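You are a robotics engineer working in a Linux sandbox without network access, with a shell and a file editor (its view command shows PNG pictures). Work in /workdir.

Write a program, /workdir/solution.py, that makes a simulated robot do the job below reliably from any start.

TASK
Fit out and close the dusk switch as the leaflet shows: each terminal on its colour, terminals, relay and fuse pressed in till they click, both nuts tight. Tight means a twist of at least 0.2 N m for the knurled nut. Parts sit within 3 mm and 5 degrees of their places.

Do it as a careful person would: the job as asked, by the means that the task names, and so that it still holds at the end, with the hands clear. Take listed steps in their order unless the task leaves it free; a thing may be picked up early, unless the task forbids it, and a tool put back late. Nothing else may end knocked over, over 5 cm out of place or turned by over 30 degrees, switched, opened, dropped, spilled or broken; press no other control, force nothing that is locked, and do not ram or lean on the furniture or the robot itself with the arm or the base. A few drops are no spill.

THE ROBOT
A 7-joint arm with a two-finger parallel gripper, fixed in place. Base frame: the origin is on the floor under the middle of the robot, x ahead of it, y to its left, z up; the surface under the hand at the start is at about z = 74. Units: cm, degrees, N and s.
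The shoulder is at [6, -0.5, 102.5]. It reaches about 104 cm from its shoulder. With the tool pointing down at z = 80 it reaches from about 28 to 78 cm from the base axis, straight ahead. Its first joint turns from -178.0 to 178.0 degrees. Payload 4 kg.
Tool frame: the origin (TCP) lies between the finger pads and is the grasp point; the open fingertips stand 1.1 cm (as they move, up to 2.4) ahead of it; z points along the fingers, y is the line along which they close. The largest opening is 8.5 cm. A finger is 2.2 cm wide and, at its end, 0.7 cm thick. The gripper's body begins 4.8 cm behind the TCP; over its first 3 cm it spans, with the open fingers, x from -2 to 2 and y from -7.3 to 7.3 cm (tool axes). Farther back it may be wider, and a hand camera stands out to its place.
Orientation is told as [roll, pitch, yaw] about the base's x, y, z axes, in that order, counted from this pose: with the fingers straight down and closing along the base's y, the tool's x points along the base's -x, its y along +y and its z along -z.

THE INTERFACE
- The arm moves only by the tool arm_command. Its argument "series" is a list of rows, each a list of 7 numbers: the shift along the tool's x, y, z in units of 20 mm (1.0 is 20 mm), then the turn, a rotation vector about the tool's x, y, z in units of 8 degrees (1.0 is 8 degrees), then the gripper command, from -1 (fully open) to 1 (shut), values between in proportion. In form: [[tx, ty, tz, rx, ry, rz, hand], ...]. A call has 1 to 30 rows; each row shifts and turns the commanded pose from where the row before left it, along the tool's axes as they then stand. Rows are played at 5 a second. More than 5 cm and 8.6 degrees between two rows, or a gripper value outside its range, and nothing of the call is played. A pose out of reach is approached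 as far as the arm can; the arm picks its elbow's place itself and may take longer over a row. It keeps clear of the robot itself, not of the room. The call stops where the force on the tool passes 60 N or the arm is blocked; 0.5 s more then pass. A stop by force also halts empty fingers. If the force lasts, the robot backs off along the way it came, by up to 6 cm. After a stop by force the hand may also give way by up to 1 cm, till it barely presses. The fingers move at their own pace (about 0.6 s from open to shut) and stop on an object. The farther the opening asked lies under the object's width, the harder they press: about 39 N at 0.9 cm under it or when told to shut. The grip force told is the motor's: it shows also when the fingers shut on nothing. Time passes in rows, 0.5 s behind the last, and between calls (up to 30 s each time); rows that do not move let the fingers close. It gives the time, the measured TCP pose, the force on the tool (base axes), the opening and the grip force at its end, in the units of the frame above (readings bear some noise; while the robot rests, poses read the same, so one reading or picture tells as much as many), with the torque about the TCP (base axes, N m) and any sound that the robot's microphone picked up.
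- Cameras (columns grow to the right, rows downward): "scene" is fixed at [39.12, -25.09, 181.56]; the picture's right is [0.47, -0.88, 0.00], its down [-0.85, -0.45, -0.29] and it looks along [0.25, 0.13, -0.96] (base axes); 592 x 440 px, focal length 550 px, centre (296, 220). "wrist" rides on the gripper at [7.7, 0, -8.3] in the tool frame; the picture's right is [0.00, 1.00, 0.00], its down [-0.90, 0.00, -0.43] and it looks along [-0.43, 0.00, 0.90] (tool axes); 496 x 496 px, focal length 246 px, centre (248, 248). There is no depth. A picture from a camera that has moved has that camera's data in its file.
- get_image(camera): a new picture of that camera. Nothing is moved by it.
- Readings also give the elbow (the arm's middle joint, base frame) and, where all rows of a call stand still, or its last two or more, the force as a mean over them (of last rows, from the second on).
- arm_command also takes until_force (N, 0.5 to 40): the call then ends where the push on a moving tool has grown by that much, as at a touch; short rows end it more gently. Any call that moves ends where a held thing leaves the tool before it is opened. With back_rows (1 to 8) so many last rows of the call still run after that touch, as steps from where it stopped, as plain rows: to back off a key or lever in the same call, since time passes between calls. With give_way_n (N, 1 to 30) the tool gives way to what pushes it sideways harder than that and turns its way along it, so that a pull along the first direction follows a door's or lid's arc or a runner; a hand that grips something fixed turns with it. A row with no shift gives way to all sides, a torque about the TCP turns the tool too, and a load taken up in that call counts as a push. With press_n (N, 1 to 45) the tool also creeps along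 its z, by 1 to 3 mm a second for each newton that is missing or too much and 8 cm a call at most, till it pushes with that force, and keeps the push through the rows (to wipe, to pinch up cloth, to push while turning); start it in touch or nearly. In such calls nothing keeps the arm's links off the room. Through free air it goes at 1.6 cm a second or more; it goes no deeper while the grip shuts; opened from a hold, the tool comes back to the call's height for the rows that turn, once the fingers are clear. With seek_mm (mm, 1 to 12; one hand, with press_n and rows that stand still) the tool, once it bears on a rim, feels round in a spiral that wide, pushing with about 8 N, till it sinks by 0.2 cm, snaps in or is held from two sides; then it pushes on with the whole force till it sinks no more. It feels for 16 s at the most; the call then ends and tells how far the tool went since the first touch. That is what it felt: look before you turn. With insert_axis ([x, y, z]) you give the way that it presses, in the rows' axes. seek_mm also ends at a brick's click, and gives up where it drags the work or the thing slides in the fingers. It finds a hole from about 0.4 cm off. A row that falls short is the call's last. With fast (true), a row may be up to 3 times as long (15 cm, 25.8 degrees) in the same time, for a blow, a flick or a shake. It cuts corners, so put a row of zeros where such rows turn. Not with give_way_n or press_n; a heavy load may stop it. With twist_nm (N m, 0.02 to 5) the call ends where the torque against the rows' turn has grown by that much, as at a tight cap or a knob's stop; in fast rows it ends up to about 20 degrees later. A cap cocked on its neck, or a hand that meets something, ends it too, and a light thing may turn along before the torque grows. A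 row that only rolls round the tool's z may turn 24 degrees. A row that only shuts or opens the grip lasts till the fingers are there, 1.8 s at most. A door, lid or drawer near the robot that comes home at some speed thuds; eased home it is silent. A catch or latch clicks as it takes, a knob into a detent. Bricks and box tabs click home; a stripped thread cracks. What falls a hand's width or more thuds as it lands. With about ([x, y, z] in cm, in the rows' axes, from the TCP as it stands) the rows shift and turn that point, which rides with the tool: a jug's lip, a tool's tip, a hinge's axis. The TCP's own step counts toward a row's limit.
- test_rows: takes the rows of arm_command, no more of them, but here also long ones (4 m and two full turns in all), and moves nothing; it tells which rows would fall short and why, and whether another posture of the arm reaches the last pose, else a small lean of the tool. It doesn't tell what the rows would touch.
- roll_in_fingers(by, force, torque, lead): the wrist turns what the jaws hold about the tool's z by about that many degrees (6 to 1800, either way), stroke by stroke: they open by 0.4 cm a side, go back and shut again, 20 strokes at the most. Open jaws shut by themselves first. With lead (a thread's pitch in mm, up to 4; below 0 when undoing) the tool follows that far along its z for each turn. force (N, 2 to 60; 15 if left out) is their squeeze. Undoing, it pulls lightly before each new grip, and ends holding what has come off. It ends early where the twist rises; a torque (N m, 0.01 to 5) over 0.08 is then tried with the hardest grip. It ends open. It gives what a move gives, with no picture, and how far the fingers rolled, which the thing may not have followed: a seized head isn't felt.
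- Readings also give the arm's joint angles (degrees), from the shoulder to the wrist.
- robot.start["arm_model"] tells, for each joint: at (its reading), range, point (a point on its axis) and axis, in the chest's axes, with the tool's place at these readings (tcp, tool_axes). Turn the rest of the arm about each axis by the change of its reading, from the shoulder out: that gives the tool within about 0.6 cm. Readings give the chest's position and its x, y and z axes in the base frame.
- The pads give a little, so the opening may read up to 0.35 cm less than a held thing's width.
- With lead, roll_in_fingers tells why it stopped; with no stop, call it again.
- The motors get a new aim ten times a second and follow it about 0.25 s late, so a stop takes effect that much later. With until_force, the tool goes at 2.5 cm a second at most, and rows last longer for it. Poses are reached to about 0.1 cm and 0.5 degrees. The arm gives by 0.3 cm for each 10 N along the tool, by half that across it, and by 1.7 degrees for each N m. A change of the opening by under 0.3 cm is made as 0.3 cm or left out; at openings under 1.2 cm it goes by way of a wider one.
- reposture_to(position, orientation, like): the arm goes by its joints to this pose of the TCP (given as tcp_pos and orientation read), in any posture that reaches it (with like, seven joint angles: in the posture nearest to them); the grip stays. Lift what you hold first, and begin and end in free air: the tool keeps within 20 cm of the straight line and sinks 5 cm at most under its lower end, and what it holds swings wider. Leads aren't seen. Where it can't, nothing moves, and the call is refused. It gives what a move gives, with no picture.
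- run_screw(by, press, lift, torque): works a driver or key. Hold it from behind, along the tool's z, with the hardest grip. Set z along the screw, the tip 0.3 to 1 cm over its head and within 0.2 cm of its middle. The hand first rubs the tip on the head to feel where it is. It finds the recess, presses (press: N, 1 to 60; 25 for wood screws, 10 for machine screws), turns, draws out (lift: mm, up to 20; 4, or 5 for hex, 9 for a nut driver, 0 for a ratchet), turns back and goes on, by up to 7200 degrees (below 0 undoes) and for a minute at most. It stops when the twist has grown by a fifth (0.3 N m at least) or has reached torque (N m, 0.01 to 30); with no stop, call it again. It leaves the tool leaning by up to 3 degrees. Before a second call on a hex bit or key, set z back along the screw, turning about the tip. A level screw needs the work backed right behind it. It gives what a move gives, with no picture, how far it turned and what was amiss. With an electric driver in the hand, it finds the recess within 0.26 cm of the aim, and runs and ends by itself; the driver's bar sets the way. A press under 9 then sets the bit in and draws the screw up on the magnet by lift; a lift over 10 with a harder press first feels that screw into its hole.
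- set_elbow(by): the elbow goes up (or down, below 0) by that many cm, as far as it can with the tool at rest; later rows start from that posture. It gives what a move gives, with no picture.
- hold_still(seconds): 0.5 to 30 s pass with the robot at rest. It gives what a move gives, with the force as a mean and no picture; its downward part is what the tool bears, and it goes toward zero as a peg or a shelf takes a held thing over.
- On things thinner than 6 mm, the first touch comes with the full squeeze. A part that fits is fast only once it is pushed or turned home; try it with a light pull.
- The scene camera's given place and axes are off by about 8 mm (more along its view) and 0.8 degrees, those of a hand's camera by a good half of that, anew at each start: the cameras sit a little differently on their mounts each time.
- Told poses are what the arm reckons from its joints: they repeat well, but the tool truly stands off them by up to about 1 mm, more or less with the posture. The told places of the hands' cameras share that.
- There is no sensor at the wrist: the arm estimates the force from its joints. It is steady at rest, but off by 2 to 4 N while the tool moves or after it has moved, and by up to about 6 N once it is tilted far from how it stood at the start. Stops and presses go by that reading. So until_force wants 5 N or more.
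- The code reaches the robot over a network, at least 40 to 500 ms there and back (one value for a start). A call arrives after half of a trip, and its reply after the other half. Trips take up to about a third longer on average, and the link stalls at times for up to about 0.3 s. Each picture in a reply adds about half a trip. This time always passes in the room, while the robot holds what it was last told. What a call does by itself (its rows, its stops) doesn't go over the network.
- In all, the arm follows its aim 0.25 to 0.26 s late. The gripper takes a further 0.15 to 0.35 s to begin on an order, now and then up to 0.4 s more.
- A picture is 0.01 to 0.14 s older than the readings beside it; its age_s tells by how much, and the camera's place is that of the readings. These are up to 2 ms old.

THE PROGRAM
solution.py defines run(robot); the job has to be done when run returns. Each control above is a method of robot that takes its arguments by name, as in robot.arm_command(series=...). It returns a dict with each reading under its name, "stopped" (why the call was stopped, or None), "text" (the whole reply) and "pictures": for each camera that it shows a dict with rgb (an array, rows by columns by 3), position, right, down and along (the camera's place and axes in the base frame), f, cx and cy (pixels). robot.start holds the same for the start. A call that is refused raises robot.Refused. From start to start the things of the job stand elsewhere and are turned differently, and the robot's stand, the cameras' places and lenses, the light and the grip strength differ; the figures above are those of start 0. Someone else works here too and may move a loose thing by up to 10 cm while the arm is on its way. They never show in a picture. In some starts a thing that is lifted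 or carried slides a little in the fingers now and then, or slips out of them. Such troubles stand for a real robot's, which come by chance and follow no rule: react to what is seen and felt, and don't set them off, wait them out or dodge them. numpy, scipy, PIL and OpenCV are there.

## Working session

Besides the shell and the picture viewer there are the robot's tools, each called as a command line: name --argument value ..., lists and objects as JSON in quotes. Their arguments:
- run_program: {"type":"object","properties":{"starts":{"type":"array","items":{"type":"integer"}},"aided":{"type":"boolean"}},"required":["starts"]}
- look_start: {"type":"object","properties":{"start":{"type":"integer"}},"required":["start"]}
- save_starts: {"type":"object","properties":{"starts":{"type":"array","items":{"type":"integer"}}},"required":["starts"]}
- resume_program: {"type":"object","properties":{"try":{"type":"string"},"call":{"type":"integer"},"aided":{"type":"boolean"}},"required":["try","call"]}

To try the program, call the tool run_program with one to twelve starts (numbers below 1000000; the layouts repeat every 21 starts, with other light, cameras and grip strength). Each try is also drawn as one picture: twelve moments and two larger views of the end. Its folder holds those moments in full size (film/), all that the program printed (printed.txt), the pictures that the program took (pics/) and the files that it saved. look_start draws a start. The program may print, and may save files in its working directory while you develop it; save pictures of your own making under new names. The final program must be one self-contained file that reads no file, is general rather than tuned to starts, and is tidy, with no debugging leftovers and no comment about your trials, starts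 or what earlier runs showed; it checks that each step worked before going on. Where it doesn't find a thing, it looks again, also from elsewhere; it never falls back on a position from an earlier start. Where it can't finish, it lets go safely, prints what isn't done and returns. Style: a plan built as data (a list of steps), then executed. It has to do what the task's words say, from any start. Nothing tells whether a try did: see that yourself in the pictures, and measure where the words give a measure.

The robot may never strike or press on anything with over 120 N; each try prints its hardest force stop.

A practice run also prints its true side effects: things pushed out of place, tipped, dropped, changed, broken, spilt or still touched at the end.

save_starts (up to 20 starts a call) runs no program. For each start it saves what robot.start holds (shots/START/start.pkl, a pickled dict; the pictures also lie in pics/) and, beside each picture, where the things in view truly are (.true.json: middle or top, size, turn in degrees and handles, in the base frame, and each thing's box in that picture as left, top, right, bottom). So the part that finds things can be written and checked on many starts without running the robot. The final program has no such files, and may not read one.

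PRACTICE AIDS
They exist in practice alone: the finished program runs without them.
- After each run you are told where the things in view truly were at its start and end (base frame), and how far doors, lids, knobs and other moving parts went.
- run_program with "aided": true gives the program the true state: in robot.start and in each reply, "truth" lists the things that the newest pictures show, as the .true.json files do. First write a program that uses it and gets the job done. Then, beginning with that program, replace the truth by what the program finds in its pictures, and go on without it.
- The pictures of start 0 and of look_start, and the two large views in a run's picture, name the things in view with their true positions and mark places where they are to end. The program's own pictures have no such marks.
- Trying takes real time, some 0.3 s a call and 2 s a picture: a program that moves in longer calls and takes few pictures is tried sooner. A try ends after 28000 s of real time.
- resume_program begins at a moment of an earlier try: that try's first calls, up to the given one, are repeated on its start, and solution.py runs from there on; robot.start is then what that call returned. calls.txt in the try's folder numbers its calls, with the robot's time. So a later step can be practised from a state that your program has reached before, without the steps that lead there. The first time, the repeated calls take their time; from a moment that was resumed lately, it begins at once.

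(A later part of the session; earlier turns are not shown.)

```bash
cd /workdir; cat src/00_head* src/a_geom* src/b_shapes* src/b_zkinds*
```

```text
"""Fits out and closes the dusk switch: terminals, relay, fuse, grommets, lid and nuts, in the leaflet's order."""
import contextlib
import functools
import itertools
from dataclasses import dataclass
from operator import itemgetter

import cv2
import numpy as np
from scipy import ndimage
from scipy.spatial import ConvexHull
from scipy.spatial.transform import Rotation
# ----------------------------------------------------------------------------- geometry
X, Y, Z = np.eye(3)
TABLE = 74.0


def unit(v):
    return np.asarray(v, float) / np.linalg.norm(v)


def pose(R=None, t=(0, 0, 0)):
    T = np.eye(4)
    if R is not None:
        T[:3, :3] = R
    T[:3, 3] = t
    return T


def shift(*t):
    return pose(None, np.ravel(t))


def turn(axis, degrees):
    return pose(Rotation.from_rotvec(np.asarray(axis) * np.radians(degrees)).as_matrix())


def flat_pose(x, y, z, yaw):
    return shift(x, y, z) @ turn(Z, yaw)


def inv(T):
    return pose(T[:3, :3].T, -T[:3, :3].T @ T[:3, 3])


def apply(T, points):
    return np.asarray(points, float) @ T[:3, :3].T + T[:3, 3]


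def nudge(T, d):
    """T shifted by d[:3] and turned about its own origin by the rotation vector d[3:] (outer axes)."""
    return pose(Rotation.from_rotvec(d[3:]).as_matrix() @ T[:3, :3], T[:3, 3] + d[:3])


def gap(A, B):
    """Distance (cm) and angle (degrees) between two poses."""
    cosine = (np.trace(A[:3, :3].T @ B[:3, :3]) - 1) / 2
    return np.linalg.norm(A[:3, 3] - B[:3, 3]), np.degrees(np.arccos(np.clip(cosine, -1, 1)))


def heading(v):
    return np.degrees(np.arctan2(v[1], v[0]))


def lean(T):
    """Degrees between a pose's z axis and the vertical."""
    return np.degrees(np.arccos(np.clip(T[2, 2], -1, 1)))


def is_level(T):
    """Whether one of a pose's axes stands upright."""
    return np.abs(T[2, :3]).max() > np.cos(np.radians(0.5))


def turn_onto(T, direction):
    """T turned about its origin by the least angle that lays one of its axes along the direction."""
    along = direction @ T[:3, :3]
    nearest = np.abs(along).argmax()
    rotation = Rotation.align_vectors([direction], [np.sign(along[nearest]) * T[:3, nearest]])[0]
    return pose(rotation.as_matrix() @ T[:3, :3], T[:3, 3])


def box(x0, x1, y0, y1, z0, z1):
    lo, hi = np.sort([[x0, y0, z0], [x1, y1, z1]], axis=0)
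    return np.r_[(lo + hi) / 2, (hi - lo) / 2, 0]


def block(x, y, wx, wy, z0, z1):
    return box(x - wx / 2, x + wx / 2, y - wy / 2, y + wy / 2, z0, z1)


def rod(x, y, radius, z0, z1):
    return np.r_[x, y, (z0 + z1) / 2, radius, radius, (z1 - z0) / 2, 1]


def loop(points):
    points = np.asarray(points, float)
    return np.stack([points, np.roll(points, -1, 0)], 1)


def rectangle(x, y, wx, wy, z):
    return loop([(x + i * wx / 2, y + j * wy / 2, z) for i, j in ((-1, -1), (1, -1), (1, 1), (-1, 1))])


def circle(x, y, radius, z):
    a = np.linspace(0, 2 * np.pi, 24, endpoint=False)
    return loop(np.c_[x + radius * np.cos(a), y + radius * np.sin(a), np.full(24, z)])


def outline(solid):
    """The edges of a box or the two rims of a rod."""
    x, y, z, hx, hy, hz, is_rod = solid
    if is_rod:
        return np.r_[circle(x, y, hx, z - hz), circle(x, y, hx, z + hz)]
    low, high = (rectangle(x, y, 2 * hx, 2 * hy, z + s * hz) for s in (-1, 1))
    return np.r_[low, high, np.stack([low[:, 0], high[:, 0]], 1)]


def prism(*profiles):
    """The edges of a body that is given by level cuts, each a list of its corners."""
    rings = [np.array(profile, float) for profile in profiles]
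    return np.concatenate([loop(ring) for ring in rings] + [np.stack(pair, 1) for pair in zip(rings, rings[1:])])


class Shape:
    """A rigid thing: boxes and upright rods that fill it, and the edges that a camera can see on it."""

    def __init__(self, solids, edges=None, marks=(), spacing=0.15):
        self.solids = np.array(solids)
        self.spacing = spacing
        self.edges = np.concatenate([*(map(outline, self.solids) if edges is None else edges), *marks])
        along = self.edges[:, 1] - self.edges[:, 0]
        lengths = np.linalg.norm(along, axis=1)
        counts = np.maximum(1, np.round(lengths / spacing - 1)).astype(int)
        self.owner = np.repeat(np.arange(len(counts)), counts)
        self.part = np.concatenate([np.arange(1, n + 1) / (n + 1) for n in counts])
        self.points = self.edges[self.owner, 0] + self.part[:, None] * along[self.owner]
        self.tangents = (along / lengths[:, None])[self.owner]
        self.corners = np.unique(np.concatenate([outline(s)[:, 0] for s in self.solids]), axis=0)
        self.probes = np.r_[self.points, self.corners]
        self.low, self.high = self.corners.min(0), self.corners.max(0)
        self.middle, self.radius = (self.low + self.high) / 2, np.linalg.norm(self.high - self.low) / 2

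    def hides(self, eye, points, shrink=0.02):
        """Which points lie behind the shape as seen from the eye (all in the shape's frame)."""
        start = (eye - self.solids[:, :3])[None]
        ray = (points - eye)[:, None] + 1e-9
        half = self.solids[None, :, 3:6] - shrink
        a, b = (-half - start) / ray, (half - start) / ray
        near, far = np.minimum(a, b).max(2), np.maximum(a, b).min(2)
        qa = (ray[..., :2] ** 2).sum(2)
        qb = (ray[..., :2] * start[..., :2]).sum(2)
        root = np.sqrt(np.maximum(qb ** 2 - qa * ((start[..., :2] ** 2).sum(2) - half[..., 0] ** 2), 0))
        is_rod = self.solids[:, 6] > 0
        near = np.where(is_rod, np.maximum(near, (-qb - root) / qa), near)
        far = np.where(is_rod, np.minimum(far, (-qb + root) / qa), far)
        return ((near < far) & (near < 1) & (far > 0)).any(1)

    def distance(self, points):
        """Distance of points from the shape, negative inside."""
        d = np.abs(points[:, None] - self.solids[None, :, :3])
        is_rod = self.solids[:, 6] > 0
        d[:, is_rod, 0] = np.hypot(d[:, is_rod, 0], d[:, is_rod, 1])
        d[:, is_rod, 1] = -1e3
        d -= self.solids[None, :, 3:6]
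        return (np.linalg.norm(np.maximum(d, 0), axis=2) + np.minimum(d.max(2), 0)).min(1)

    def nearest(self, points, enough):
        """The least distance of the points from the shape, counted up to enough."""
        near = points[(np.abs(points - self.middle) < self.high - self.middle + enough).all(1)]
        return self.distance(near).min(initial=enough) if len(near) else enough

    def seen_from(self, eye):
        """Points and tangents of the edges in sight, with the contours of rods."""
        points, tangents = [self.points], [self.tangents]
        for x, y, z, r, _, hz, _ in self.solids[self.solids[:, 6] > 0]:
            away = np.hypot(eye[0] - x, eye[1] - y)
            heights = z + np.arange(self.spacing - hz, hz - self.spacing / 2, self.spacing)
            for side in (-1, 1) if away > 2 * r else ():
                a = np.arctan2(eye[1] - y, eye[0] - x) + side * np.arccos(r / away)
                points.append(np.outer(heights, Z) + [x + r * np.cos(a), y + r * np.sin(a), 0])
                tangents.append(np.tile(Z, (len(heights), 1)))
        points, tangents = np.concatenate(points), np.concatenate(tangents)
        keep = ~self.hides(eye, points)
        return points[keep], tangents[keep]
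# ----------------------------------------------------------------------------- the things of the job
BAYS_X = (-0.4, -2.1, -3.8)
STUD_Y, STUD_TOP = 5.6, 8.1
FLOOR, BAY_TOP, SOCKET_TOP, NOTCH_FOOT, WALL_TOP = 1.6, 2.5, 2.8, 2.4, 4.0
RELAY_XY, FUSE_XY, NOTCH_X = (3.0, 1.5), (3.0, -2.2), 6.8
BOARD_TOP, POCKET_TOP = 0.87, 2.0
FUSE_POCKET = shift(4.5, 5, POCKET_TOP + 1.08)


def case_shape():
    solids = [block(0, 0, 17, 13.6, 0, 0.95), block(0, 0, 14, 9, 0, FLOOR),
              block(*RELAY_XY, 3.24, 2.64, 0, SOCKET_TOP), block(*FUSE_XY, 3.24, 1.44, 0, SOCKET_TOP)]
    edges = [rectangle(0, 0, 17.03, 13.58, 0.95), rectangle(BAYS_X[1], 0, 5.24, 3.25, BAY_TOP),
             rectangle(*RELAY_XY, 3.25, 2.64, SOCKET_TOP), rectangle(*FUSE_XY, 3.24, 1.44, SOCKET_TOP),
             rectangle(RELAY_XY[0], RELAY_XY[1] + 0.6, 0.55, 0.15, SOCKET_TOP)]
    for x in BAYS_X:
        edges += [rectangle(x, 0, 1.2, 2.6, BAY_TOP), rectangle(x, 0, 1.2, 5.58, FLOOR + 0.01)]
    for s in (-1, 1):
        rim = [(-7, 4.5), (7, 4.5), (7, 0.8), (6.6, 0.8), (6.6, 4.1), (-6.6, 4.1), (-6.6, 0.8), (-7, 0.8)]
        solids += [block(0, 4.3 * s, 14, 0.4, 0, WALL_TOP), block(NOTCH_X * s, 0, 0.4, 9, 0, NOTCH_FOOT),
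                   block(NOTCH_X * s, 2.65, 0.4, 3.7, 0, WALL_TOP), block(NOTCH_X * s, -2.65, 0.4, 3.7, 0, WALL_TOP),
                   rod(0, STUD_Y * s, 0.72, 0, 5.92), rod(0, STUD_Y * s, 0.25, 5.92, STUD_TOP),
                   block(BAYS_X[1], 1.47 * s, 5.2, 0.26, 0, BAY_TOP),
                   block(BAYS_X[1] + 2.47 * s, 0, 0.26, 3.2, 0, BAY_TOP),
                   block(BAYS_X[1] + 0.85 * s, 0, 0.42, 3.2, 0, BAY_TOP)]
        edges += [loop([(x, y * s, WALL_TOP) for x, y in rim]), rectangle(NOTCH_X * s, 0, 0.4, 1.6, NOTCH_FOOT),
                  circle(0, STUD_Y * s, 0.72, 5.92),
                  rectangle(RELAY_XY[0] + 0.7 * s, RELAY_XY[1] - 0.3, 0.15, 0.55, SOCKET_TOP),
                  rectangle(FUSE_XY[0] + 0.8 * s, FUSE_XY[1], 0.85, 0.15, SOCKET_TOP)]
    return Shape(solids, edges, spacing=0.25)


def lid_shape():
    body, collar = block(0, 0, 14, 9, 0, 2.8), rod(0, 0, 1.6, 2.8, 4.4)
    ears = [rod(0, s * STUD_Y, 1.15, 1.95, 2.75) for s in (-1, 1)]
    rims = [circle(0, s * STUD_Y, r, 2.75) for s in (-1, 1) for r in (1.15, 0.34)]
    return Shape([body, collar, *ears, rod(0, 0, 0.9, 4.4, 5.4)], [outline(body), outline(collar), *rims], spacing=0.25)


def board_shape(pockets):
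    solids = [block(0, 0, 22, 28, 0, BOARD_TOP)]
    edges = [rectangle(0, 0, 22, 28, BOARD_TOP)]
    for x, y, top, (wide, long), (hole_wide, hole_long) in pockets:
        for s in (-1, 1):
            solids += [box(x + s * hole_wide / 2, x + s * wide / 2, y - long / 2, y + long / 2, 0, top),
                       box(x - wide / 2, x + wide / 2, y + s * hole_long / 2, y + s * long / 2, 0, top)]
        edges += [outline(block(x, y, wide, long, BOARD_TOP, top)), rectangle(x, y, hole_wide, hole_long, top)]
    return Shape(solids, edges, spacing=0.3)


def chamfered(x, wx, wy, half, inset, rise):
    """The solids and edges of a block whose foot is chamfered."""
    cuts = [rectangle(x, 0, wx - 2 * i, wy - 2 * i, z)[:, 0] for i, z in ((0, half), (0, rise - half), (inset, -half))]
    return [block(x, 0, wx, wy, rise - half, half), block(x, 0, wx - 2 * inset, wy - 2 * inset, -half, 0)], prism(*cuts)


def terminal_shape():
    solids, edges = chamfered(0, 1.2, 2.6, 1.5, 0.155, 0.165)
    return Shape(solids, [edges], [circle(0, y, 0.36, 1.5) for y in (-0.7, 0.7)])


def grommet_shape():
    waist = [(0.25, 0.77), (0.25, 1.2), (0.65, 1.2), (0.65, -1.2), (0.25, -1.2), (0.25, -0.77)]
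    solids = [block(0, 0, 0.5, 1.54, -0.55, 0.98)]
    edges = [loop([(s * x, s * y, 0.98) for s in (1, -1) for x, y in waist]), np.delete(outline(solids[0]), range(4, 8), 0)]
    for s in (-1, 1):
        flange, flange_edges = chamfered(0.45 * s, 0.4, 2.4, 0.98, 0.1, 0.2)
        solids += flange
        edges += [flange_edges[4:], *(circle(0, 0.1, r, 0.66 * s)[..., [2, 0, 1]] for r in (0.28, 0.51))]
    return Shape(solids, edges)


CASE = case_shape()
LID = lid_shape()
CLOSING_BOARD = board_shape([])
ELECTRICS_BOARD = board_shape([(x, -6, 1.7, (2.92, 4.32), (1.35, 2.75)) for x in (-6, 0, 6)] +
                              [(-4, 5, POCKET_TOP, (3.3, 3.1), (1.75, 1.55)),
                               (*FUSE_POCKET[:2, 3], POCKET_TOP, (4.1, 1.82), (2.52, 0.22))])
LEAFLET = Shape([box(-21, 21, 0, 12, 0, 30.4)], [loop([(-21, 0, 0), (21, 0, 0), (21, 0, 30.4), (-21, 0, 30.4)])], spacing=0.5)
TERMINAL = terminal_shape()
RELAY = Shape([block(0, 0, 2.56, 2.16, -1.38, 1.38), block(0, 0.6, 0.54, 0.16, -2.38, -1.38),
               *(block(x, -0.3, 0.16, 0.54, -2.38, -1.38) for x in (-0.7, 0.7))],
              marks=[loop([(0, 1, 1.39), (-0.62, -0.02, 1.39), (0.62, -0.02, 1.39)])])
FUSE = Shape([block(0, 0, 2.86, 0.85, -1.08, 1.08), *(block(x, 0, 0.83, 0.1, -2.1, -1.08) for x in (-0.8, 0.8))])
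GROMMET = grommet_shape()
NUT = Shape([rod(0, 0, 1.32, -0.5, 0.5), rod(0, 0, 0.73, -1.0, -0.5)], marks=[circle(0, 0, 0.34, z) for z in (0.5, -1.0)])


def fingertip(opening):
    """How far the fingertips stand ahead of the TCP."""
    return np.sqrt(5.75 ** 2 - (opening / 2 - 0.55) ** 2) - 3.3


def finger_solids(opening):
    tip, h = fingertip(opening), opening / 2
    return [box(-wide, wide, s * (h + inner), s * (h + outer), tip - back, tip - front) for s in (-1, 1)
            for wide, inner, outer, front, back in
            ((1.1, 0, 0.72, 0, 3.75), (0.8, 0.7, 1.35, 0.9, 3.75), (1.4, 0.1, 2.6, 3.75, 5.8))]


@functools.cache
def hand_shape(opening):
    """The hand, its camera and the wrist in the tool frame; all but the fingers with some room to spare."""
    tip = fingertip(opening)
    return Shape(finger_solids(opening) + [
        block(0, 0, 4.2, opening + 7.4, tip - 7.5, tip - 4.4), block(0, 0, 4.6, 14.8, -9.5, -4.6),
        rod(0, 0, 4.6, -14, -7.6), rod(0, 0, 5.2, -36, -14), box(4, 10.6, -2.8, 2.8, -13, -6.9),
        box(0, 8.5, -5.2, 5.2, -20, -13)], spacing=0.5)
# ----------------------------------------------------------------------------- the loose parts and how to hold them
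@dataclass
class Grasps:
    """Ways to hold a part: tool poses in its frame, the widths held, and how firm each hold is (0 to 1)."""
    tools: np.ndarray
    widths: np.ndarray
    firmness: np.ndarray


@dataclass(eq=False)
class Kind:
    """A sort of loose part. Its z points up when it is fitted.

    body is its main solid, twins are the turns that leave it the same, and handles are pairs of opposite faces,
    each as a frame whose y is the line to close along and the half sizes of the block between them. sides are the
    axes that can point up as it is laid on the table, and entry is how deep it goes into its seat.
    """
    shape: Shape
    body: np.ndarray
    twins: list
    handles: list
    sides: list
    entry: float

    def skin(self):
        """Points spread evenly over the body, and their normals scaled by the area each stands for."""
        corners = outline(self.body)[:, 0]
        hull = ConvexHull(corners)
        triangles = corners[hull.simplices]
        areas = np.linalg.norm(np.cross(triangles[:, 1] - triangles[:, 0], triangles[:, 2] - triangles[:, 0]), axis=1)
        count, rng = 260, np.random.default_rng(0)
        which = np.searchsorted(np.cumsum(areas), (np.arange(count) + 0.5) / count * areas.sum())
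        points = np.einsum('nk,nkj->nj', rng.dirichlet(np.ones(3), count), triangles[which])
        return points, hull.equations[which, :3] * hull.area / count

    def same(self, A, B, distance, angle):
        """Whether two poses of the part differ by less than so much, its symmetries allowed for."""
        if len(self.twins) > 2:
            return gap(A, B)[0] < distance and lean(inv(A) @ B) < angle
        return any(np.less(gap(A @ twin, B), (distance, angle)).all() for twin in self.twins)

    def grasps(self):
        found = []
        for frame, half in self.handles:
            narrow = bool(half[0] < 0.2)
            face = np.array(list(itertools.product(np.linspace(-0.9, 0.9, 10), [0], np.linspace(-0.9, 0.9, 10)))) * half
            full = min(1, 2.2 * 1.9 / (4 * half[0] * half[2]))
            for flip, angle in itertools.product((0, 180), range(0, 360, 15 if narrow else 5)):
                aim = turn(Z, flip) @ turn(Y, angle)
                across, _, along = (face @ aim[:3, :3]).T
                sides = (0, -0.3, 0.3, -0.6, 0.6) if not narrow else (0, -0.7, 0.7) if angle % 90 else (0,)
                for side, depth in itertools.product(sides, along.min() + np.r_[[0.5] * narrow, np.arange(0.6, 2.7, 0.15)]):
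                    covered = (np.abs(across - side) < 1.1) & (along < depth)
                    if covered.mean() > 0.25 * full and depth < along.max() + 0.4:
                        askew = np.linalg.norm(face[covered].mean(0))
                        found.append((frame @ aim @ shift(side, 0, depth - fingertip(2 * half[1])), 2 * half[1],
                                      min(1, covered.mean() / full) - 0.1 * askew - 0.1 * abs(side)))
        tools, widths, firmness = map(np.array, zip(*found))
        free = np.ones(len(tools), bool)
        for x, side in itertools.product((-1.1, 1.1), (-1, 1)):
            corner = np.c_[np.full(len(tools), x), side * (widths / 2 + 0.3), fingertip(widths), np.ones(len(tools))]
            free &= self.shape.distance(np.einsum('nij,nj->ni', tools, corner)[:, :3]) > 0.15
        return Grasps(tools[free], widths[free], firmness[free])


def flat_handles(body, *axes):
    frames = {'x': turn(Z, 90), 'y': np.eye(4), 'z': turn(X, 90)}
    return [(frames[axis], np.abs(body[3:6] @ frames[axis][:3, :3])) for axis in axes]


def round_handles(solid):
    return [(shift(solid[:3]) @ turn(Z, angle), np.array([0.15, solid[3], solid[5]])) for angle in range(0, 180, 15)]


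def block_kind(shape, body, twins, axes, sides, entry):
    return Kind(shape, body, twins, flat_handles(body, *axes), sides, entry)


HALF_TURNS = [np.eye(4), turn(Z, 180)]
TERMINAL_KIND = block_kind(TERMINAL, block(0, 0, 1.2, 2.6, -1.5, 1.5), HALF_TURNS, 'xyz', [X, -X, Y, -Y], 0.9)
RELAY_KIND = block_kind(RELAY, RELAY.solids[0], [np.eye(4)], 'xy', [X, -X, Y, -Y], 1.0)
FUSE_KIND = block_kind(FUSE, FUSE.solids[0], HALF_TURNS, 'xy', [Y, -Y], 1.02)
GROMMET_KIND = block_kind(GROMMET, block(0, 0, 1.3, 2.4, -0.98, 0.98), HALF_TURNS, 'xyz', [X, -X, Y, -Y], 2.03)
NUT_KIND = Kind(NUT, NUT.solids[0], [turn(Z, angle) for angle in range(0, 360, 15)], round_handles(NUT.solids[0]),
                [apply(turn(Z, angle) @ turn(Y, tilt), Z) for tilt in (55, 105) for angle in range(0, 360, 30)], 1.35)
LID_KIND = Kind(LID, LID.solids[0], HALF_TURNS, round_handles(LID.solids[1]), [], 2.15)


@dataclass(eq=False)
class Part:
    name: str
    kind: Kind
    colour: str


PARTS = {part.name: part for part in [
    *(Part(f'{colour} terminal', TERMINAL_KIND, colour) for colour in ('yellow', 'black', 'red')),
    Part('relay', RELAY_KIND, 'blue'), Part('fuse', FUSE_KIND, 'green'), Part('lid', LID_KIND, 'pale'),
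    *(Part(f'{which} grommet', GROMMET_KIND, 'black') for which in ('first', 'second')),
    *(Part(f'{which} nut', NUT_KIND, 'yellow') for which in ('first', 'second'))]}
```

```bash
cd /workdir; cat src/c_vision* src/e_find*
```

```text
# ----------------------------------------------------------------------------- pictures and edge fitting
FLAT = (3, 3, 0, 0, 0, 0.5)
LEVEL = (1, 1, 0.3, 0, 0, 0.5)
FREE = (1, 1, 1, 0.5, 0.5, 0.5)

# Conditions on log(red / green), log(green / blue) and log(brightness) that all have to be positive.
TINTS = {
    'red': lambda a, b, v: [(a - 0.6 * b - 0.25) / 0.1],
    'yellow': lambda a, b, v: [np.maximum((b - 0.54) / 0.1, np.minimum((v - 0.62) / 0.1, 0.3)), (b - 1.2 * a + 0.1) / 0.1],
    'green': lambda a, b, v: [(-a - 0.04) / 0.06, (b + 0.02) / 0.06],
    'blue': lambda a, b, v: [(-b - 0.1) / 0.05, (-a - 0.04) / 0.06],
    'black': lambda a, b, v: [(0.16 - a - b - 0.05 * np.minimum(v + 1, 0)) / 0.07, (0.1 - v) / 0.3,
                              (a + 0.17) / 0.06, (b + 0.17) / 0.06],
    'pale': lambda a, b, v: [(0.18 - a - b) / 0.08, (v + 0.3) / 0.3, (a + b + 0.25) / 0.08],
    'board': lambda a, b, v: [(b - 0.215) / 0.05, (v + 0.4) / 0.3],
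}


@dataclass
class Thing:
    name: str
    shape: Shape
    pose: np.ndarray
    views: tuple = ()


class Camera:
    """What is learnt about the hand camera: its true seat against the told one, and its colour cast."""

    def __init__(self):
        self.seat = np.eye(4)
        self.grey = np.full(3, 128.0)

    def balance(self, views, table_points, blockers=()):
        """Takes the colour of a neutral grey from the wood of the table."""
        wood = [sample(view.rgb, view.pixels(table_points)[None])[0, in_sight(view, table_points, blockers)] for view in views]
        self.grey = np.median(np.concatenate(wood), axis=0) * (0.82, 0.94, 1.13)


class View:
    """One picture of the hand camera."""

    def __init__(self, picture, camera, tool, opening):
        axes = np.array([picture['right'], picture['down'], picture['along']], float).T
        self.told = pose(Rotation.from_matrix(axes).as_matrix(), picture['position'])
        self.camera, self.tool = camera, tool
        self.f, self.centre = picture['f'], np.array([picture['cx'], picture['cy']]) - 0.5
        self.rgb = cv2.GaussianBlur(picture['rgb'].astype(np.float32), (0, 0), 0.6)
        self.tints, self.novelty = {}, 1
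        self.free = np.zeros(self.rgb.shape[:2], np.uint8)
        self.free[3:int(self.centre[1] + 0.34 * self.f), 3:-3] = 1
        between = int(min(opening / 2, 1.5) * self.f / 13)
        self.free[3:int(self.centre[1] + 0.62 * self.f), int(self.centre[0]) - between:int(self.centre[0]) + between + 2] = 1
        for solid in finger_solids(opening):
            grown = solid + [0, 0, 0, 0.1, 0.1, 0.1, 0]
            corners = self.pixels(apply(tool, outline(grown).reshape(-1, 3)))
            cv2.fillConvexPoly(self.free, cv2.convexHull(np.round(corners).astype(np.int32)), 0)

    @property
    def pose(self):
        return self.told @ self.camera.seat

    @property
    def eye(self):
        return self.pose[:3, 3]

    def pixels(self, points):
        P = apply(inv(self.pose), points)
        return P[..., :2] / np.maximum(P[..., 2:], 0.1) * self.f + self.centre

    def shows(self, pixels):
        u, v = np.moveaxis(np.clip(np.round(pixels), 0, np.array(self.free.shape[::-1]) - 1).astype(int), -1, 0)
        return self.free[v, u] > 0

    def tint(self, colour):
        """How surely each pixel has that colour, from -1 to 1; 0 where the hand hides it."""
        key = (colour, *self.camera.grey)
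        if key not in self.tints:
            r, g, b = np.moveaxis(np.log(self.rgb / self.camera.grey + 0.04), 2, 0)
            sure = np.clip(np.min(TINTS[colour](r - g, g - b, g), axis=0), -1, 1)
            self.tints[key] = (np.minimum(sure, self.novelty) * self.free).astype(np.float32)
        return self.tints[key]

    def grain(self):
        """The direction of the edge at each pixel, as cosine and sine of twice its angle; faint edges count less."""
        grey = np.log(self.rgb + 10).mean(2)
        du, dv = cv2.Sobel(grey, -1, 1, 0) / 8, cv2.Sobel(grey, -1, 0, 1) / 8
        slope = np.hypot(du, dv) + 1e-6
        return np.dstack([dv * dv - du * du, -2 * du * dv]) * (np.minimum(slope / 0.05, 1) * self.free / slope ** 2)[..., None]

    def discount(self, earlier, centre):
        """Leaves a colour only to what has changed, around a point, since an earlier picture from the same place."""
        square = centre + rectangle(0, 0, 12, 12, 0)[:, 0]
        warp = cv2.getPerspectiveTransform(*(view.pixels(square).astype(np.float32) for view in (earlier, self)))
        before, free = (cv2.warpPerspective(image, warp, self.free.shape[::-1]) for image in (earlier.rgb, earlier.free))
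        before, now, near = np.log(before + 6), np.log(self.rgb + 6), np.ones((2, 2))
        change = np.maximum(now - cv2.dilate(before, near), cv2.erode(before, near) - now).max(2)
        self.tints, self.novelty = {}, np.clip((change - 0.18) / 0.08, -1, 1) * free

    def find_edges(self, pixels, normals, reach):
        """Offset along each normal to the most likely colour edge, and that edge's contrast."""
        steps = np.arange(-reach - 1, reach + 1.01, 0.5)
        lines = pixels[:, None] + steps[None, :, None] * normals[:, None]
        across = normals[:, None, ::-1] * [-1, 1]
        profile = sum(sample(self.rgb, lines + k * across, cv2.INTER_CUBIC) for k in (-1, 0, 1)) / 3
        slope = np.linalg.norm(profile[:, 2:] - profile[:, :-2], axis=2)
        before, here, after = slope[:, :-2], slope[:, 1:-1], slope[:, 2:]
        merit = here * (here >= after) * (here > before) * np.exp(-1.5 * (steps[2:-2] / reach) ** 2)
        at = np.arange(len(merit)), merit.argmax(1)
        fine = 0.25 * (before[at] - after[at]) / np.minimum(before[at] - 2 * here[at] + after[at], -1e-6)
        return steps[2:-2][at[1]] + np.clip(fine, -0.5, 0.5), here[at] * (merit[at] > 0)


def sample(image, pixels, method=cv2.INTER_LINEAR):
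    """Image values at pixels given as an array of rows by columns by 2."""
    return cv2.remap(image, pixels.astype(np.float32), None, method, borderMode=cv2.BORDER_REPLICATE)


def in_sight(view, points, blockers):
    seen = view.shows(view.pixels(points))
    for thing in blockers:
        back = inv(thing.pose)
        seen[seen] = ~thing.shape.hides(apply(back, view.eye), apply(back, points[seen]))
    return seen


def match_edges(shape, T, view, reach, blockers):
    """The shape's edge points in sight, their normals in the picture, offsets to picture edges and contrasts."""
    points, tangents = shape.seen_from(apply(inv(T), view.eye))
    points, tangents = apply(T, points), tangents @ T[:3, :3].T
    pixels = view.pixels(points)
    along = view.pixels(points + 0.1 * tangents) - pixels
    length = np.linalg.norm(along, axis=1)
    keep = in_sight(view, points, blockers) & (length * np.linalg.norm(points - view.eye, axis=1) > 0.03 * view.f)
    if not keep.any():
        return np.zeros((0, 3)), np.zeros((0, 2)), np.zeros(0), np.zeros(0)
    normals = along[keep, ::-1] * [-1, 1] / length[keep, None]
    return points[keep], normals, *view.find_edges(pixels[keep], normals, reach)


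def edge_support(shape, T, views, blockers=()):
    """The share of the shape's edges in sight that the pictures bear out (0 to 1)."""
    matches = [match_edges(shape, T, view, 2, blockers) for view in views]
    offsets, contrasts = (np.concatenate([m[k] for m in matches]) for k in (2, 3))
    return float((np.exp(-offsets ** 2) * np.clip((contrasts - 2) / 6, 0, 1)).sum() / max(len(offsets), 30))


def edges_traced(shape, T, view):
    """How much of the picture's edges the shape accounts for, each counted once (in pixels of a broad line)."""
    points, normals, offsets, contrasts = match_edges(shape, T, view, 2, ())
    traced = np.zeros(view.free.shape, np.float32)
    u, v = np.round(view.pixels(points) + offsets[:, None] * normals).astype(int).T
    np.maximum.at(traced, (v, u), np.exp(-offsets ** 2) * np.clip((contrasts - 2) / 6, 0, 1))
    return float(cv2.dilate(traced, np.ones((5, 5))).sum())


def fit_edges(shape, T, views, freedom, reaches=(4, 3, 2, 2, 1.5), blockers=(), axes=np.eye(3), calibrate=False):
    """Moves the pose till the shape's edges lie on those of the pictures.

    freedom is the expected error of the pose along and about the given axes (cm, radians); with calibrate the
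    camera's seat is fitted as well.
    """
    basis = np.kron(np.eye(2), axes) * freedom
    seat_basis = np.diag([1, 1, 1, 0.02, 0.02, 0.02]) * calibrate
    total = np.zeros(12)
    for reach in reaches:
        rows, offsets, weights = [], [], []
        for view in views:
            points, normals, offset, contrast = match_edges(shape, T, view, reach, blockers)
            local = apply(inv(view.pose), points)
            pull = np.c_[normals, -(normals * local[:, :2]).sum(1) / local[:, 2]] * view.f / local[:, 2:]
            outer = pull @ view.pose[:3, :3].T
            rows.append(np.c_[np.c_[outer, np.cross(points - T[:3, 3], outer)] @ basis,
                              -np.c_[pull, np.cross(local, pull)] @ seat_basis])
            offsets.append(offset)
            weights.append(np.clip((contrast - 3) / 25, 0, 1))
        J, offsets, weights = map(np.concatenate, (rows, offsets, weights))
        step = np.zeros(12)
        for scale in (reach, reach / 2, reach / 4, reach / 4):
            w = weights / (1 + ((offsets - J @ step) / scale) ** 2) / reach
            step = np.linalg.solve((J.T * w) @ J + np.eye(12), (J.T * w) @ offsets - total)
        total += step
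        T = nudge(T, basis @ step[:6])
        if calibrate:
            views[0].camera.seat = views[0].camera.seat @ nudge(np.eye(4), seat_basis @ step[6:])
    return T
# ----------------------------------------------------------------------------- finding things in pictures
GRID = 0.4
GRID_POINTS = np.stack(np.meshgrid(np.arange(24, 104, GRID), np.arange(-90, 56, GRID), [0.0], indexing='ij'), -1)[:, :, 0]
FACES = (np.eye(4), turn(X, 90), turn(Y, 90))
CUBE_TURNS = [pose(R) for R in Rotation.create_group('O').as_matrix()]
RANDOM = np.random.default_rng(0)

# The searches for a part's pose: whether it lies level, whether edges count, and the merits that end the searching.
SEARCHES = ((True, False, 0.25, 1.05), (False, False, 0.25, 0.95), (True, False, 0.25, 0.95), (False, False, 0.5, 0.88),
            *[(False, True, 0.55, 0.85)] * 3)


def top_view(views, colour, height, blockers=()):
    """A map of one colour on a level plane, as the mean over the pictures; NaN where none shows the place."""
    points = GRID_POINTS + height * Z
    total, count = np.zeros((2, *points.shape[:2]))
    for view in views:
        pixels = view.pixels(points)
        steep = view.eye[2] - height > 0.5 * np.linalg.norm(points - view.eye, axis=2)
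        seen = view.shows(pixels) & steep
        for thing in blockers:
            seen &= sample(shadow(view, thing.shape.corners, thing.pose), pixels, cv2.INTER_NEAREST) == 0
        total += sample(view.tint(colour), pixels) * seen
        count += seen
    return np.where(count > 0, total / np.maximum(count, 1), np.nan)


def shadow(view, corners, T):
    """The mask of a convex thing in a picture."""
    mask = np.zeros_like(view.free)
    points = apply(T, corners)
    points = points[apply(inv(view.pose), points)[:, 2] > 1]
    if len(points):
        cv2.fillConvexPoly(mask, cv2.convexHull(np.round(8 * view.pixels(points)).astype(np.int32)), 1, shift=3)
    return mask


def peaks(field, apart, least):
    """Grid indices of the highest local maxima of a map."""
    found = np.argwhere((field == ndimage.maximum_filter(field, int(2 * apart / GRID) | 1)) & (field > least))
    kept = []
    for index in sorted(map(tuple, found), key=lambda index: -field[index]):
        if all(np.hypot(*np.subtract(index, other)) * GRID > apart for other in kept):
            kept.append(index)
    return kept


def find_rectangles(field, size, count=3):
    """Places and yaws at which a rectangle of that size stands out most from a map."""
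    field = np.nan_to_num(field, nan=-0.3).astype(np.float32)
    reach = int((np.hypot(*size) / 2 + 2.5) / GRID)
    u, v = np.mgrid[-reach:reach + 1, -reach:reach + 1] * GRID
    yaws, scores = np.arange(0, 180, 4), []
    for c, s in zip(np.cos(np.radians(yaws)), np.sin(np.radians(yaws))):
        outside = np.maximum(np.abs(c * u + s * v) - size[0] / 2, np.abs(c * v - s * u) - size[1] / 2)
        inner, ring = outside < 0, (outside > 0) & (outside < 2)
        kernel = (inner / inner.sum() - ring / ring.sum()).astype(np.float32)
        scores.append(cv2.filter2D(field, -1, kernel, borderType=cv2.BORDER_REPLICATE))
    best, which = np.max(scores, axis=0), np.argmax(scores, axis=0)
    return [(*GRID_POINTS[index][:2], yaws[which[index]]) for index in peaks(best, 3, 0.5)[:count]]


def best_fit(shape, guesses, views, freedom=FLAT, blockers=()):
    """The best borne out of the poses fitted from several guesses, and its support."""
    fits = [fit_edges(shape, T, views, freedom, (9, 7, 5, 4, 3, 2, 2, 1.5), blockers) for T in guesses]
    return max(((edge_support(shape, T, views, blockers), T) for T in fits), key=itemgetter(0), default=(0, None))


def fit_lid(collars, views):
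    """How well the lid is borne out and its pose, with its collar at one of some spots; it may lie askew."""
    freedom, collar = (2, 2, 2, 0.3, 0.3, 0.5), shift(0, 0, 4)
    best = best_fit(LID, [flat_pose(x, y, TABLE + height, yaw) for x, y, _ in collars for height in (1.5, 4.7)
                          for yaw in range(0, 180, 20)], views, freedom)
    for _ in range(60):
        if 0 < best[0] < 0.6:
            guess = nudge(best[1] @ collar, RANDOM.normal(size=6) * (0.5, 0.5, 1, 0.2, 0.2, 0.3)) @ inv(collar)
            best = max(best, best_fit(LID, [guess], views, freedom), key=itemgetter(0))
    return best


def find_leaflet(views):
    """How well the leaflet is borne out and its pose, by its pale sheet, which faces the robot and leans back."""
    across, up = (g.ravel() for g in np.meshgrid(np.linspace(-23.5, 23.5, 29), np.linspace(-3.6, 21, 12)))
    inside = (np.abs(across) < 21) & (up > 0)
    weights = np.where(inside, 1 / inside.sum(), -1 / (~inside).sum())
    places = np.array(list(itertools.product(np.arange(60, 102, 1.5), np.arange(-60, 30, 1.5), [TABLE + 0.1])))
    guesses = []
    for yaw in range(-110, -69, 5):
        stance = turn(Z, yaw) @ turn(X, -30)
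        spots = places[:, None] + apply(stance, np.outer(across, X) + np.outer(up, Z))
        scores = sum(sample(view.tint('pale'), view.pixels(spots)) @ weights for view in views) / len(views)
        guesses.append((scores.max(), shift(places[scores.argmax()]) @ stance))
    return best_fit(LEAFLET, [T for _, T in sorted(guesses, key=itemgetter(0))[-3:]], views, (3, 3, 1, 0.03, 0.03, 0.5))


def find_blobs(views, colour, world, levels, blockers):
    """Spots at some levels over the table where a small thing of that colour may lie, the likeliest first."""
    heights, fields = TABLE + np.array(levels), []
    for height in heights:
        seen = top_view(views, colour, height, blockers)
        here = ndimage.gaussian_filter(np.nan_to_num(seen, nan=-1), 0.45 / GRID)
        around = ndimage.gaussian_filter(np.nan_to_num(seen, nan=0), 3 / GRID)
        fields.append((here - 2 * np.maximum(around + 0.6, 0)) - 9 * ~world.at_work(GRID_POINTS))
    return [GRID_POINTS[index] + heights[np.argmax(fields, axis=0)[index]] * Z
            for index in peaks(np.max(fields, axis=0), 1.6, -0.7)]


def coverage(kind, rotations, places, views, colour):
    """For many poses: the body's area in the pictures that has the colour, less the area that hasn't."""
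    points, normals = kind.skin
    points = np.einsum('nij,mj->nmi', rotations, points) + places[:, None]
    total = 0
    for view in views:
        facing = np.maximum(unit(view.eye - places[0]) @ rotations @ normals.T, 0)
        total = total + (sample(view.tint(colour), view.pixels(points)) * facing).sum(1)
    return total / len(views)


def alignment(kind, rotations, places, views, blur):
    """For many poses: how well the body's edges in sight run along edges of the blurred pictures."""
    ends = outline(kind.body)
    local = np.concatenate([ends[:, 0] + k * (ends[:, 1] - ends[:, 0]) for k in (0.2, 0.5, 0.8)])
    faces = np.sign(local) * (np.abs(local) > kind.body[3:6] - 0.001)
    points, ahead = (np.einsum('nij,mj->nmi', rotations, p) + places[:, None] for p in (local, np.tile(ends[:, 1], (3, 1))))
    total = 0
    for view in views:
        seen = ((unit(view.eye - places[0]) @ rotations)[:, None] * faces > 0).any(2)
        pixels = view.pixels(points)
        angles = 2 * np.arctan2(*(view.pixels(ahead) - pixels).T[::-1]).T
        grain = sample(cv2.GaussianBlur(view.grain, (0, 0), blur), pixels)
        total = total + (seen * (grain[..., 0] * np.cos(angles) + grain[..., 1] * np.sin(angles))).mean(1)
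    return total / len(views)


def rough_pose(kind, spot, views, colour, face, leaning, by_edges):
    """A random search for the pose, on a face or leaning, in which the body covers most of its colour.

    With by_edges the search is wider and also goes by the body's edges, for places where the colour is unclear.
    """
    count, give = 1500 if by_edges else 600, np.array([leaning, leaning, 1])
    rotations = (Rotation.from_rotvec(RANDOM.normal(size=(count, 3)) * give * (0.4, 0.4, 0)).as_matrix()
                 @ spin(Z, RANDOM.uniform(0, 2 * np.pi, count)) @ face[:3, :3])
    places = spot + RANDOM.normal(size=(count, 3)) * (0.4, 0.4, 0.6) * (1.5 if by_edges else 1)
    for spread in (0.3, 0.22, 0.16, 0.11, 0.08, 0):
        scores = coverage(kind, rotations, places, views, colour)
        if by_edges:
            scores += 30 * alignment(kind, rotations, places, views, 1.2 + 9 * spread)
        best = np.argsort(-scores)[:count // 25]
        parents = np.r_[best, RANDOM.choice(best, 9 * len(best))]
        noise = RANDOM.normal(size=(len(parents), 6)) * spread * (np.arange(len(parents)) >= len(best))[:, None]
        rotations = Rotation.from_rotvec(noise[:, 3:] * give).as_matrix() @ rotations[parents]
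        places = places[parents] + noise[:, :3]
    return pose(rotations[0], places[0])


def colour_support(kind, T, views, colour):
    """How well the body's outline parts the colour from its surroundings (-1 to 1)."""
    corners, scores = outline(kind.body)[:, 0], []
    for view in views:
        inside = shadow(view, corners, T) & view.free
        ring = shadow(view, corners * (1 + 0.4 / kind.body[3:6]), T) & view.free & ~inside
        if inside.sum() > 20 and ring.sum() > 20:
            scores.append((view.tint(colour)[inside > 0].mean() - view.tint(colour)[ring > 0].mean()) / 2)
    return np.mean(scores) if scores else -1


def skin_support(kind, T, views, colour, blockers):
    """How much of the colour the pictures show on that part of the body which nothing hides (-1 to 1)."""
    points, normals = apply(T, kind.skin[0]), kind.skin[1] @ T[:3, :3].T
    tints = [sample(view.tint(colour), view.pixels(points)[None])[0] for view in views]
    areas = [np.maximum(normals @ unit(view.eye - T[:3, 3]), 0) * in_sight(view, points, blockers) for view in views]
    return np.vdot(tints, areas) / max(np.sum(areas), 1)


def laid_level(kind, T, world):
    """The pose nearest to T in which the part rests squarely on the table, a board or something in the case."""
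    T = turn_onto(T, Z)
    if world.over_case(T[:3, 3]):
        return T
    return shift(0, 0, world.ground(T[:3, 3]) - apply(T, kind.shape.corners)[:, 2].min()) @ T


def refit(kind, colour, guess, views, world, ignore=(), freedom=FREE):
    """How well the pictures bear out a part near a guessed pose (about 1 when right), and its fitted pose."""
    blockers = [thing for thing in world.others(*ignore) if thing.name not in ('leaflet', 'closing board')
                and np.linalg.norm(thing.pose[:3, 3] - guess[:3, 3]) < thing.shape.radius + 10]
    T = fit_edges(kind.shape, guess, views, freedom, (5, 4, 3, 2, 1.5), blockers)
    floating = abs(world.clearance(kind.shape, T, ignore))
    if world.over_case(T[:3, 3]):
        coloured = min(0.35, 0.25 + 0.5 * skin_support(kind, T, views, colour, blockers))
    else:
        coloured = 0.6 * colour_support(kind, T, views, colour)
    return 0.8 * edge_support(kind.shape, T, views, blockers) + coloured - 0.3 * np.clip(floating - 0.2, 0, 1), T


def prefer_level(kind, colour, found, views, world, ignore=()):
    """A found merit and pose, or those of the level pose next to it if the pictures bear that out as well."""
    merit, T = found
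    if gap(T, turn_onto(T, Z))[1] < 14:
        level = max((refit(kind, colour, guess, views, world, ignore, LEVEL) for guess in
                     (turn_onto(T, Z), laid_level(kind, T, world))), key=itemgetter(0))
        if level[0] > merit - 0.04:
            return level
    return found


def locate(kind, colour, spot, views, world, ignore=()):
    """Like refit for a part in any pose near a spot; also tells the lead over the best other way round."""
    fits = []

    def fit(guess, level):
        fits.append(refit(kind, colour, laid_level(kind, guess, world) if level else guess, views, world, ignore))
        return fits[-1]

    for level, by_edges, hopeless, sure in SEARCHES:
        _, rough = max((fit(rough_pose(kind, spot, views, colour, face, not level, by_edges), level) for face in FACES),
                       key=itemgetter(0))
        guesses = []
        for T in (rough @ cube for cube in CUBE_TURNS):
            if not any(kind.same(T, other, 1, 20) for other in guesses):
                guesses.append(T)
        cover = coverage(kind, np.array(guesses)[:, :3, :3], np.array(guesses)[:, :3, 3], views, colour)
        for T in itertools.compress(guesses, cover >= cover.max() - 0.5 * abs(cover.max())):
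            fit(T, level)
        for _ in range(8):
            merit, T = max(fits, key=itemgetter(0))
            if 0.45 < merit < 0.9:
                fit(nudge(T, RANDOM.normal(size=6) * (0.25, 0.25, 0.15, 0.1, 0.1, 0.2)), level)
        merit, T = max(fits, key=itemgetter(0))
        if not hopeless < merit < sure:
            break
    lead = merit - max([m for m, other in fits if not kind.same(T, other, 1, 30)], default=0)
    return *prefer_level(kind, colour, (merit, T), views, world, ignore), lead
```

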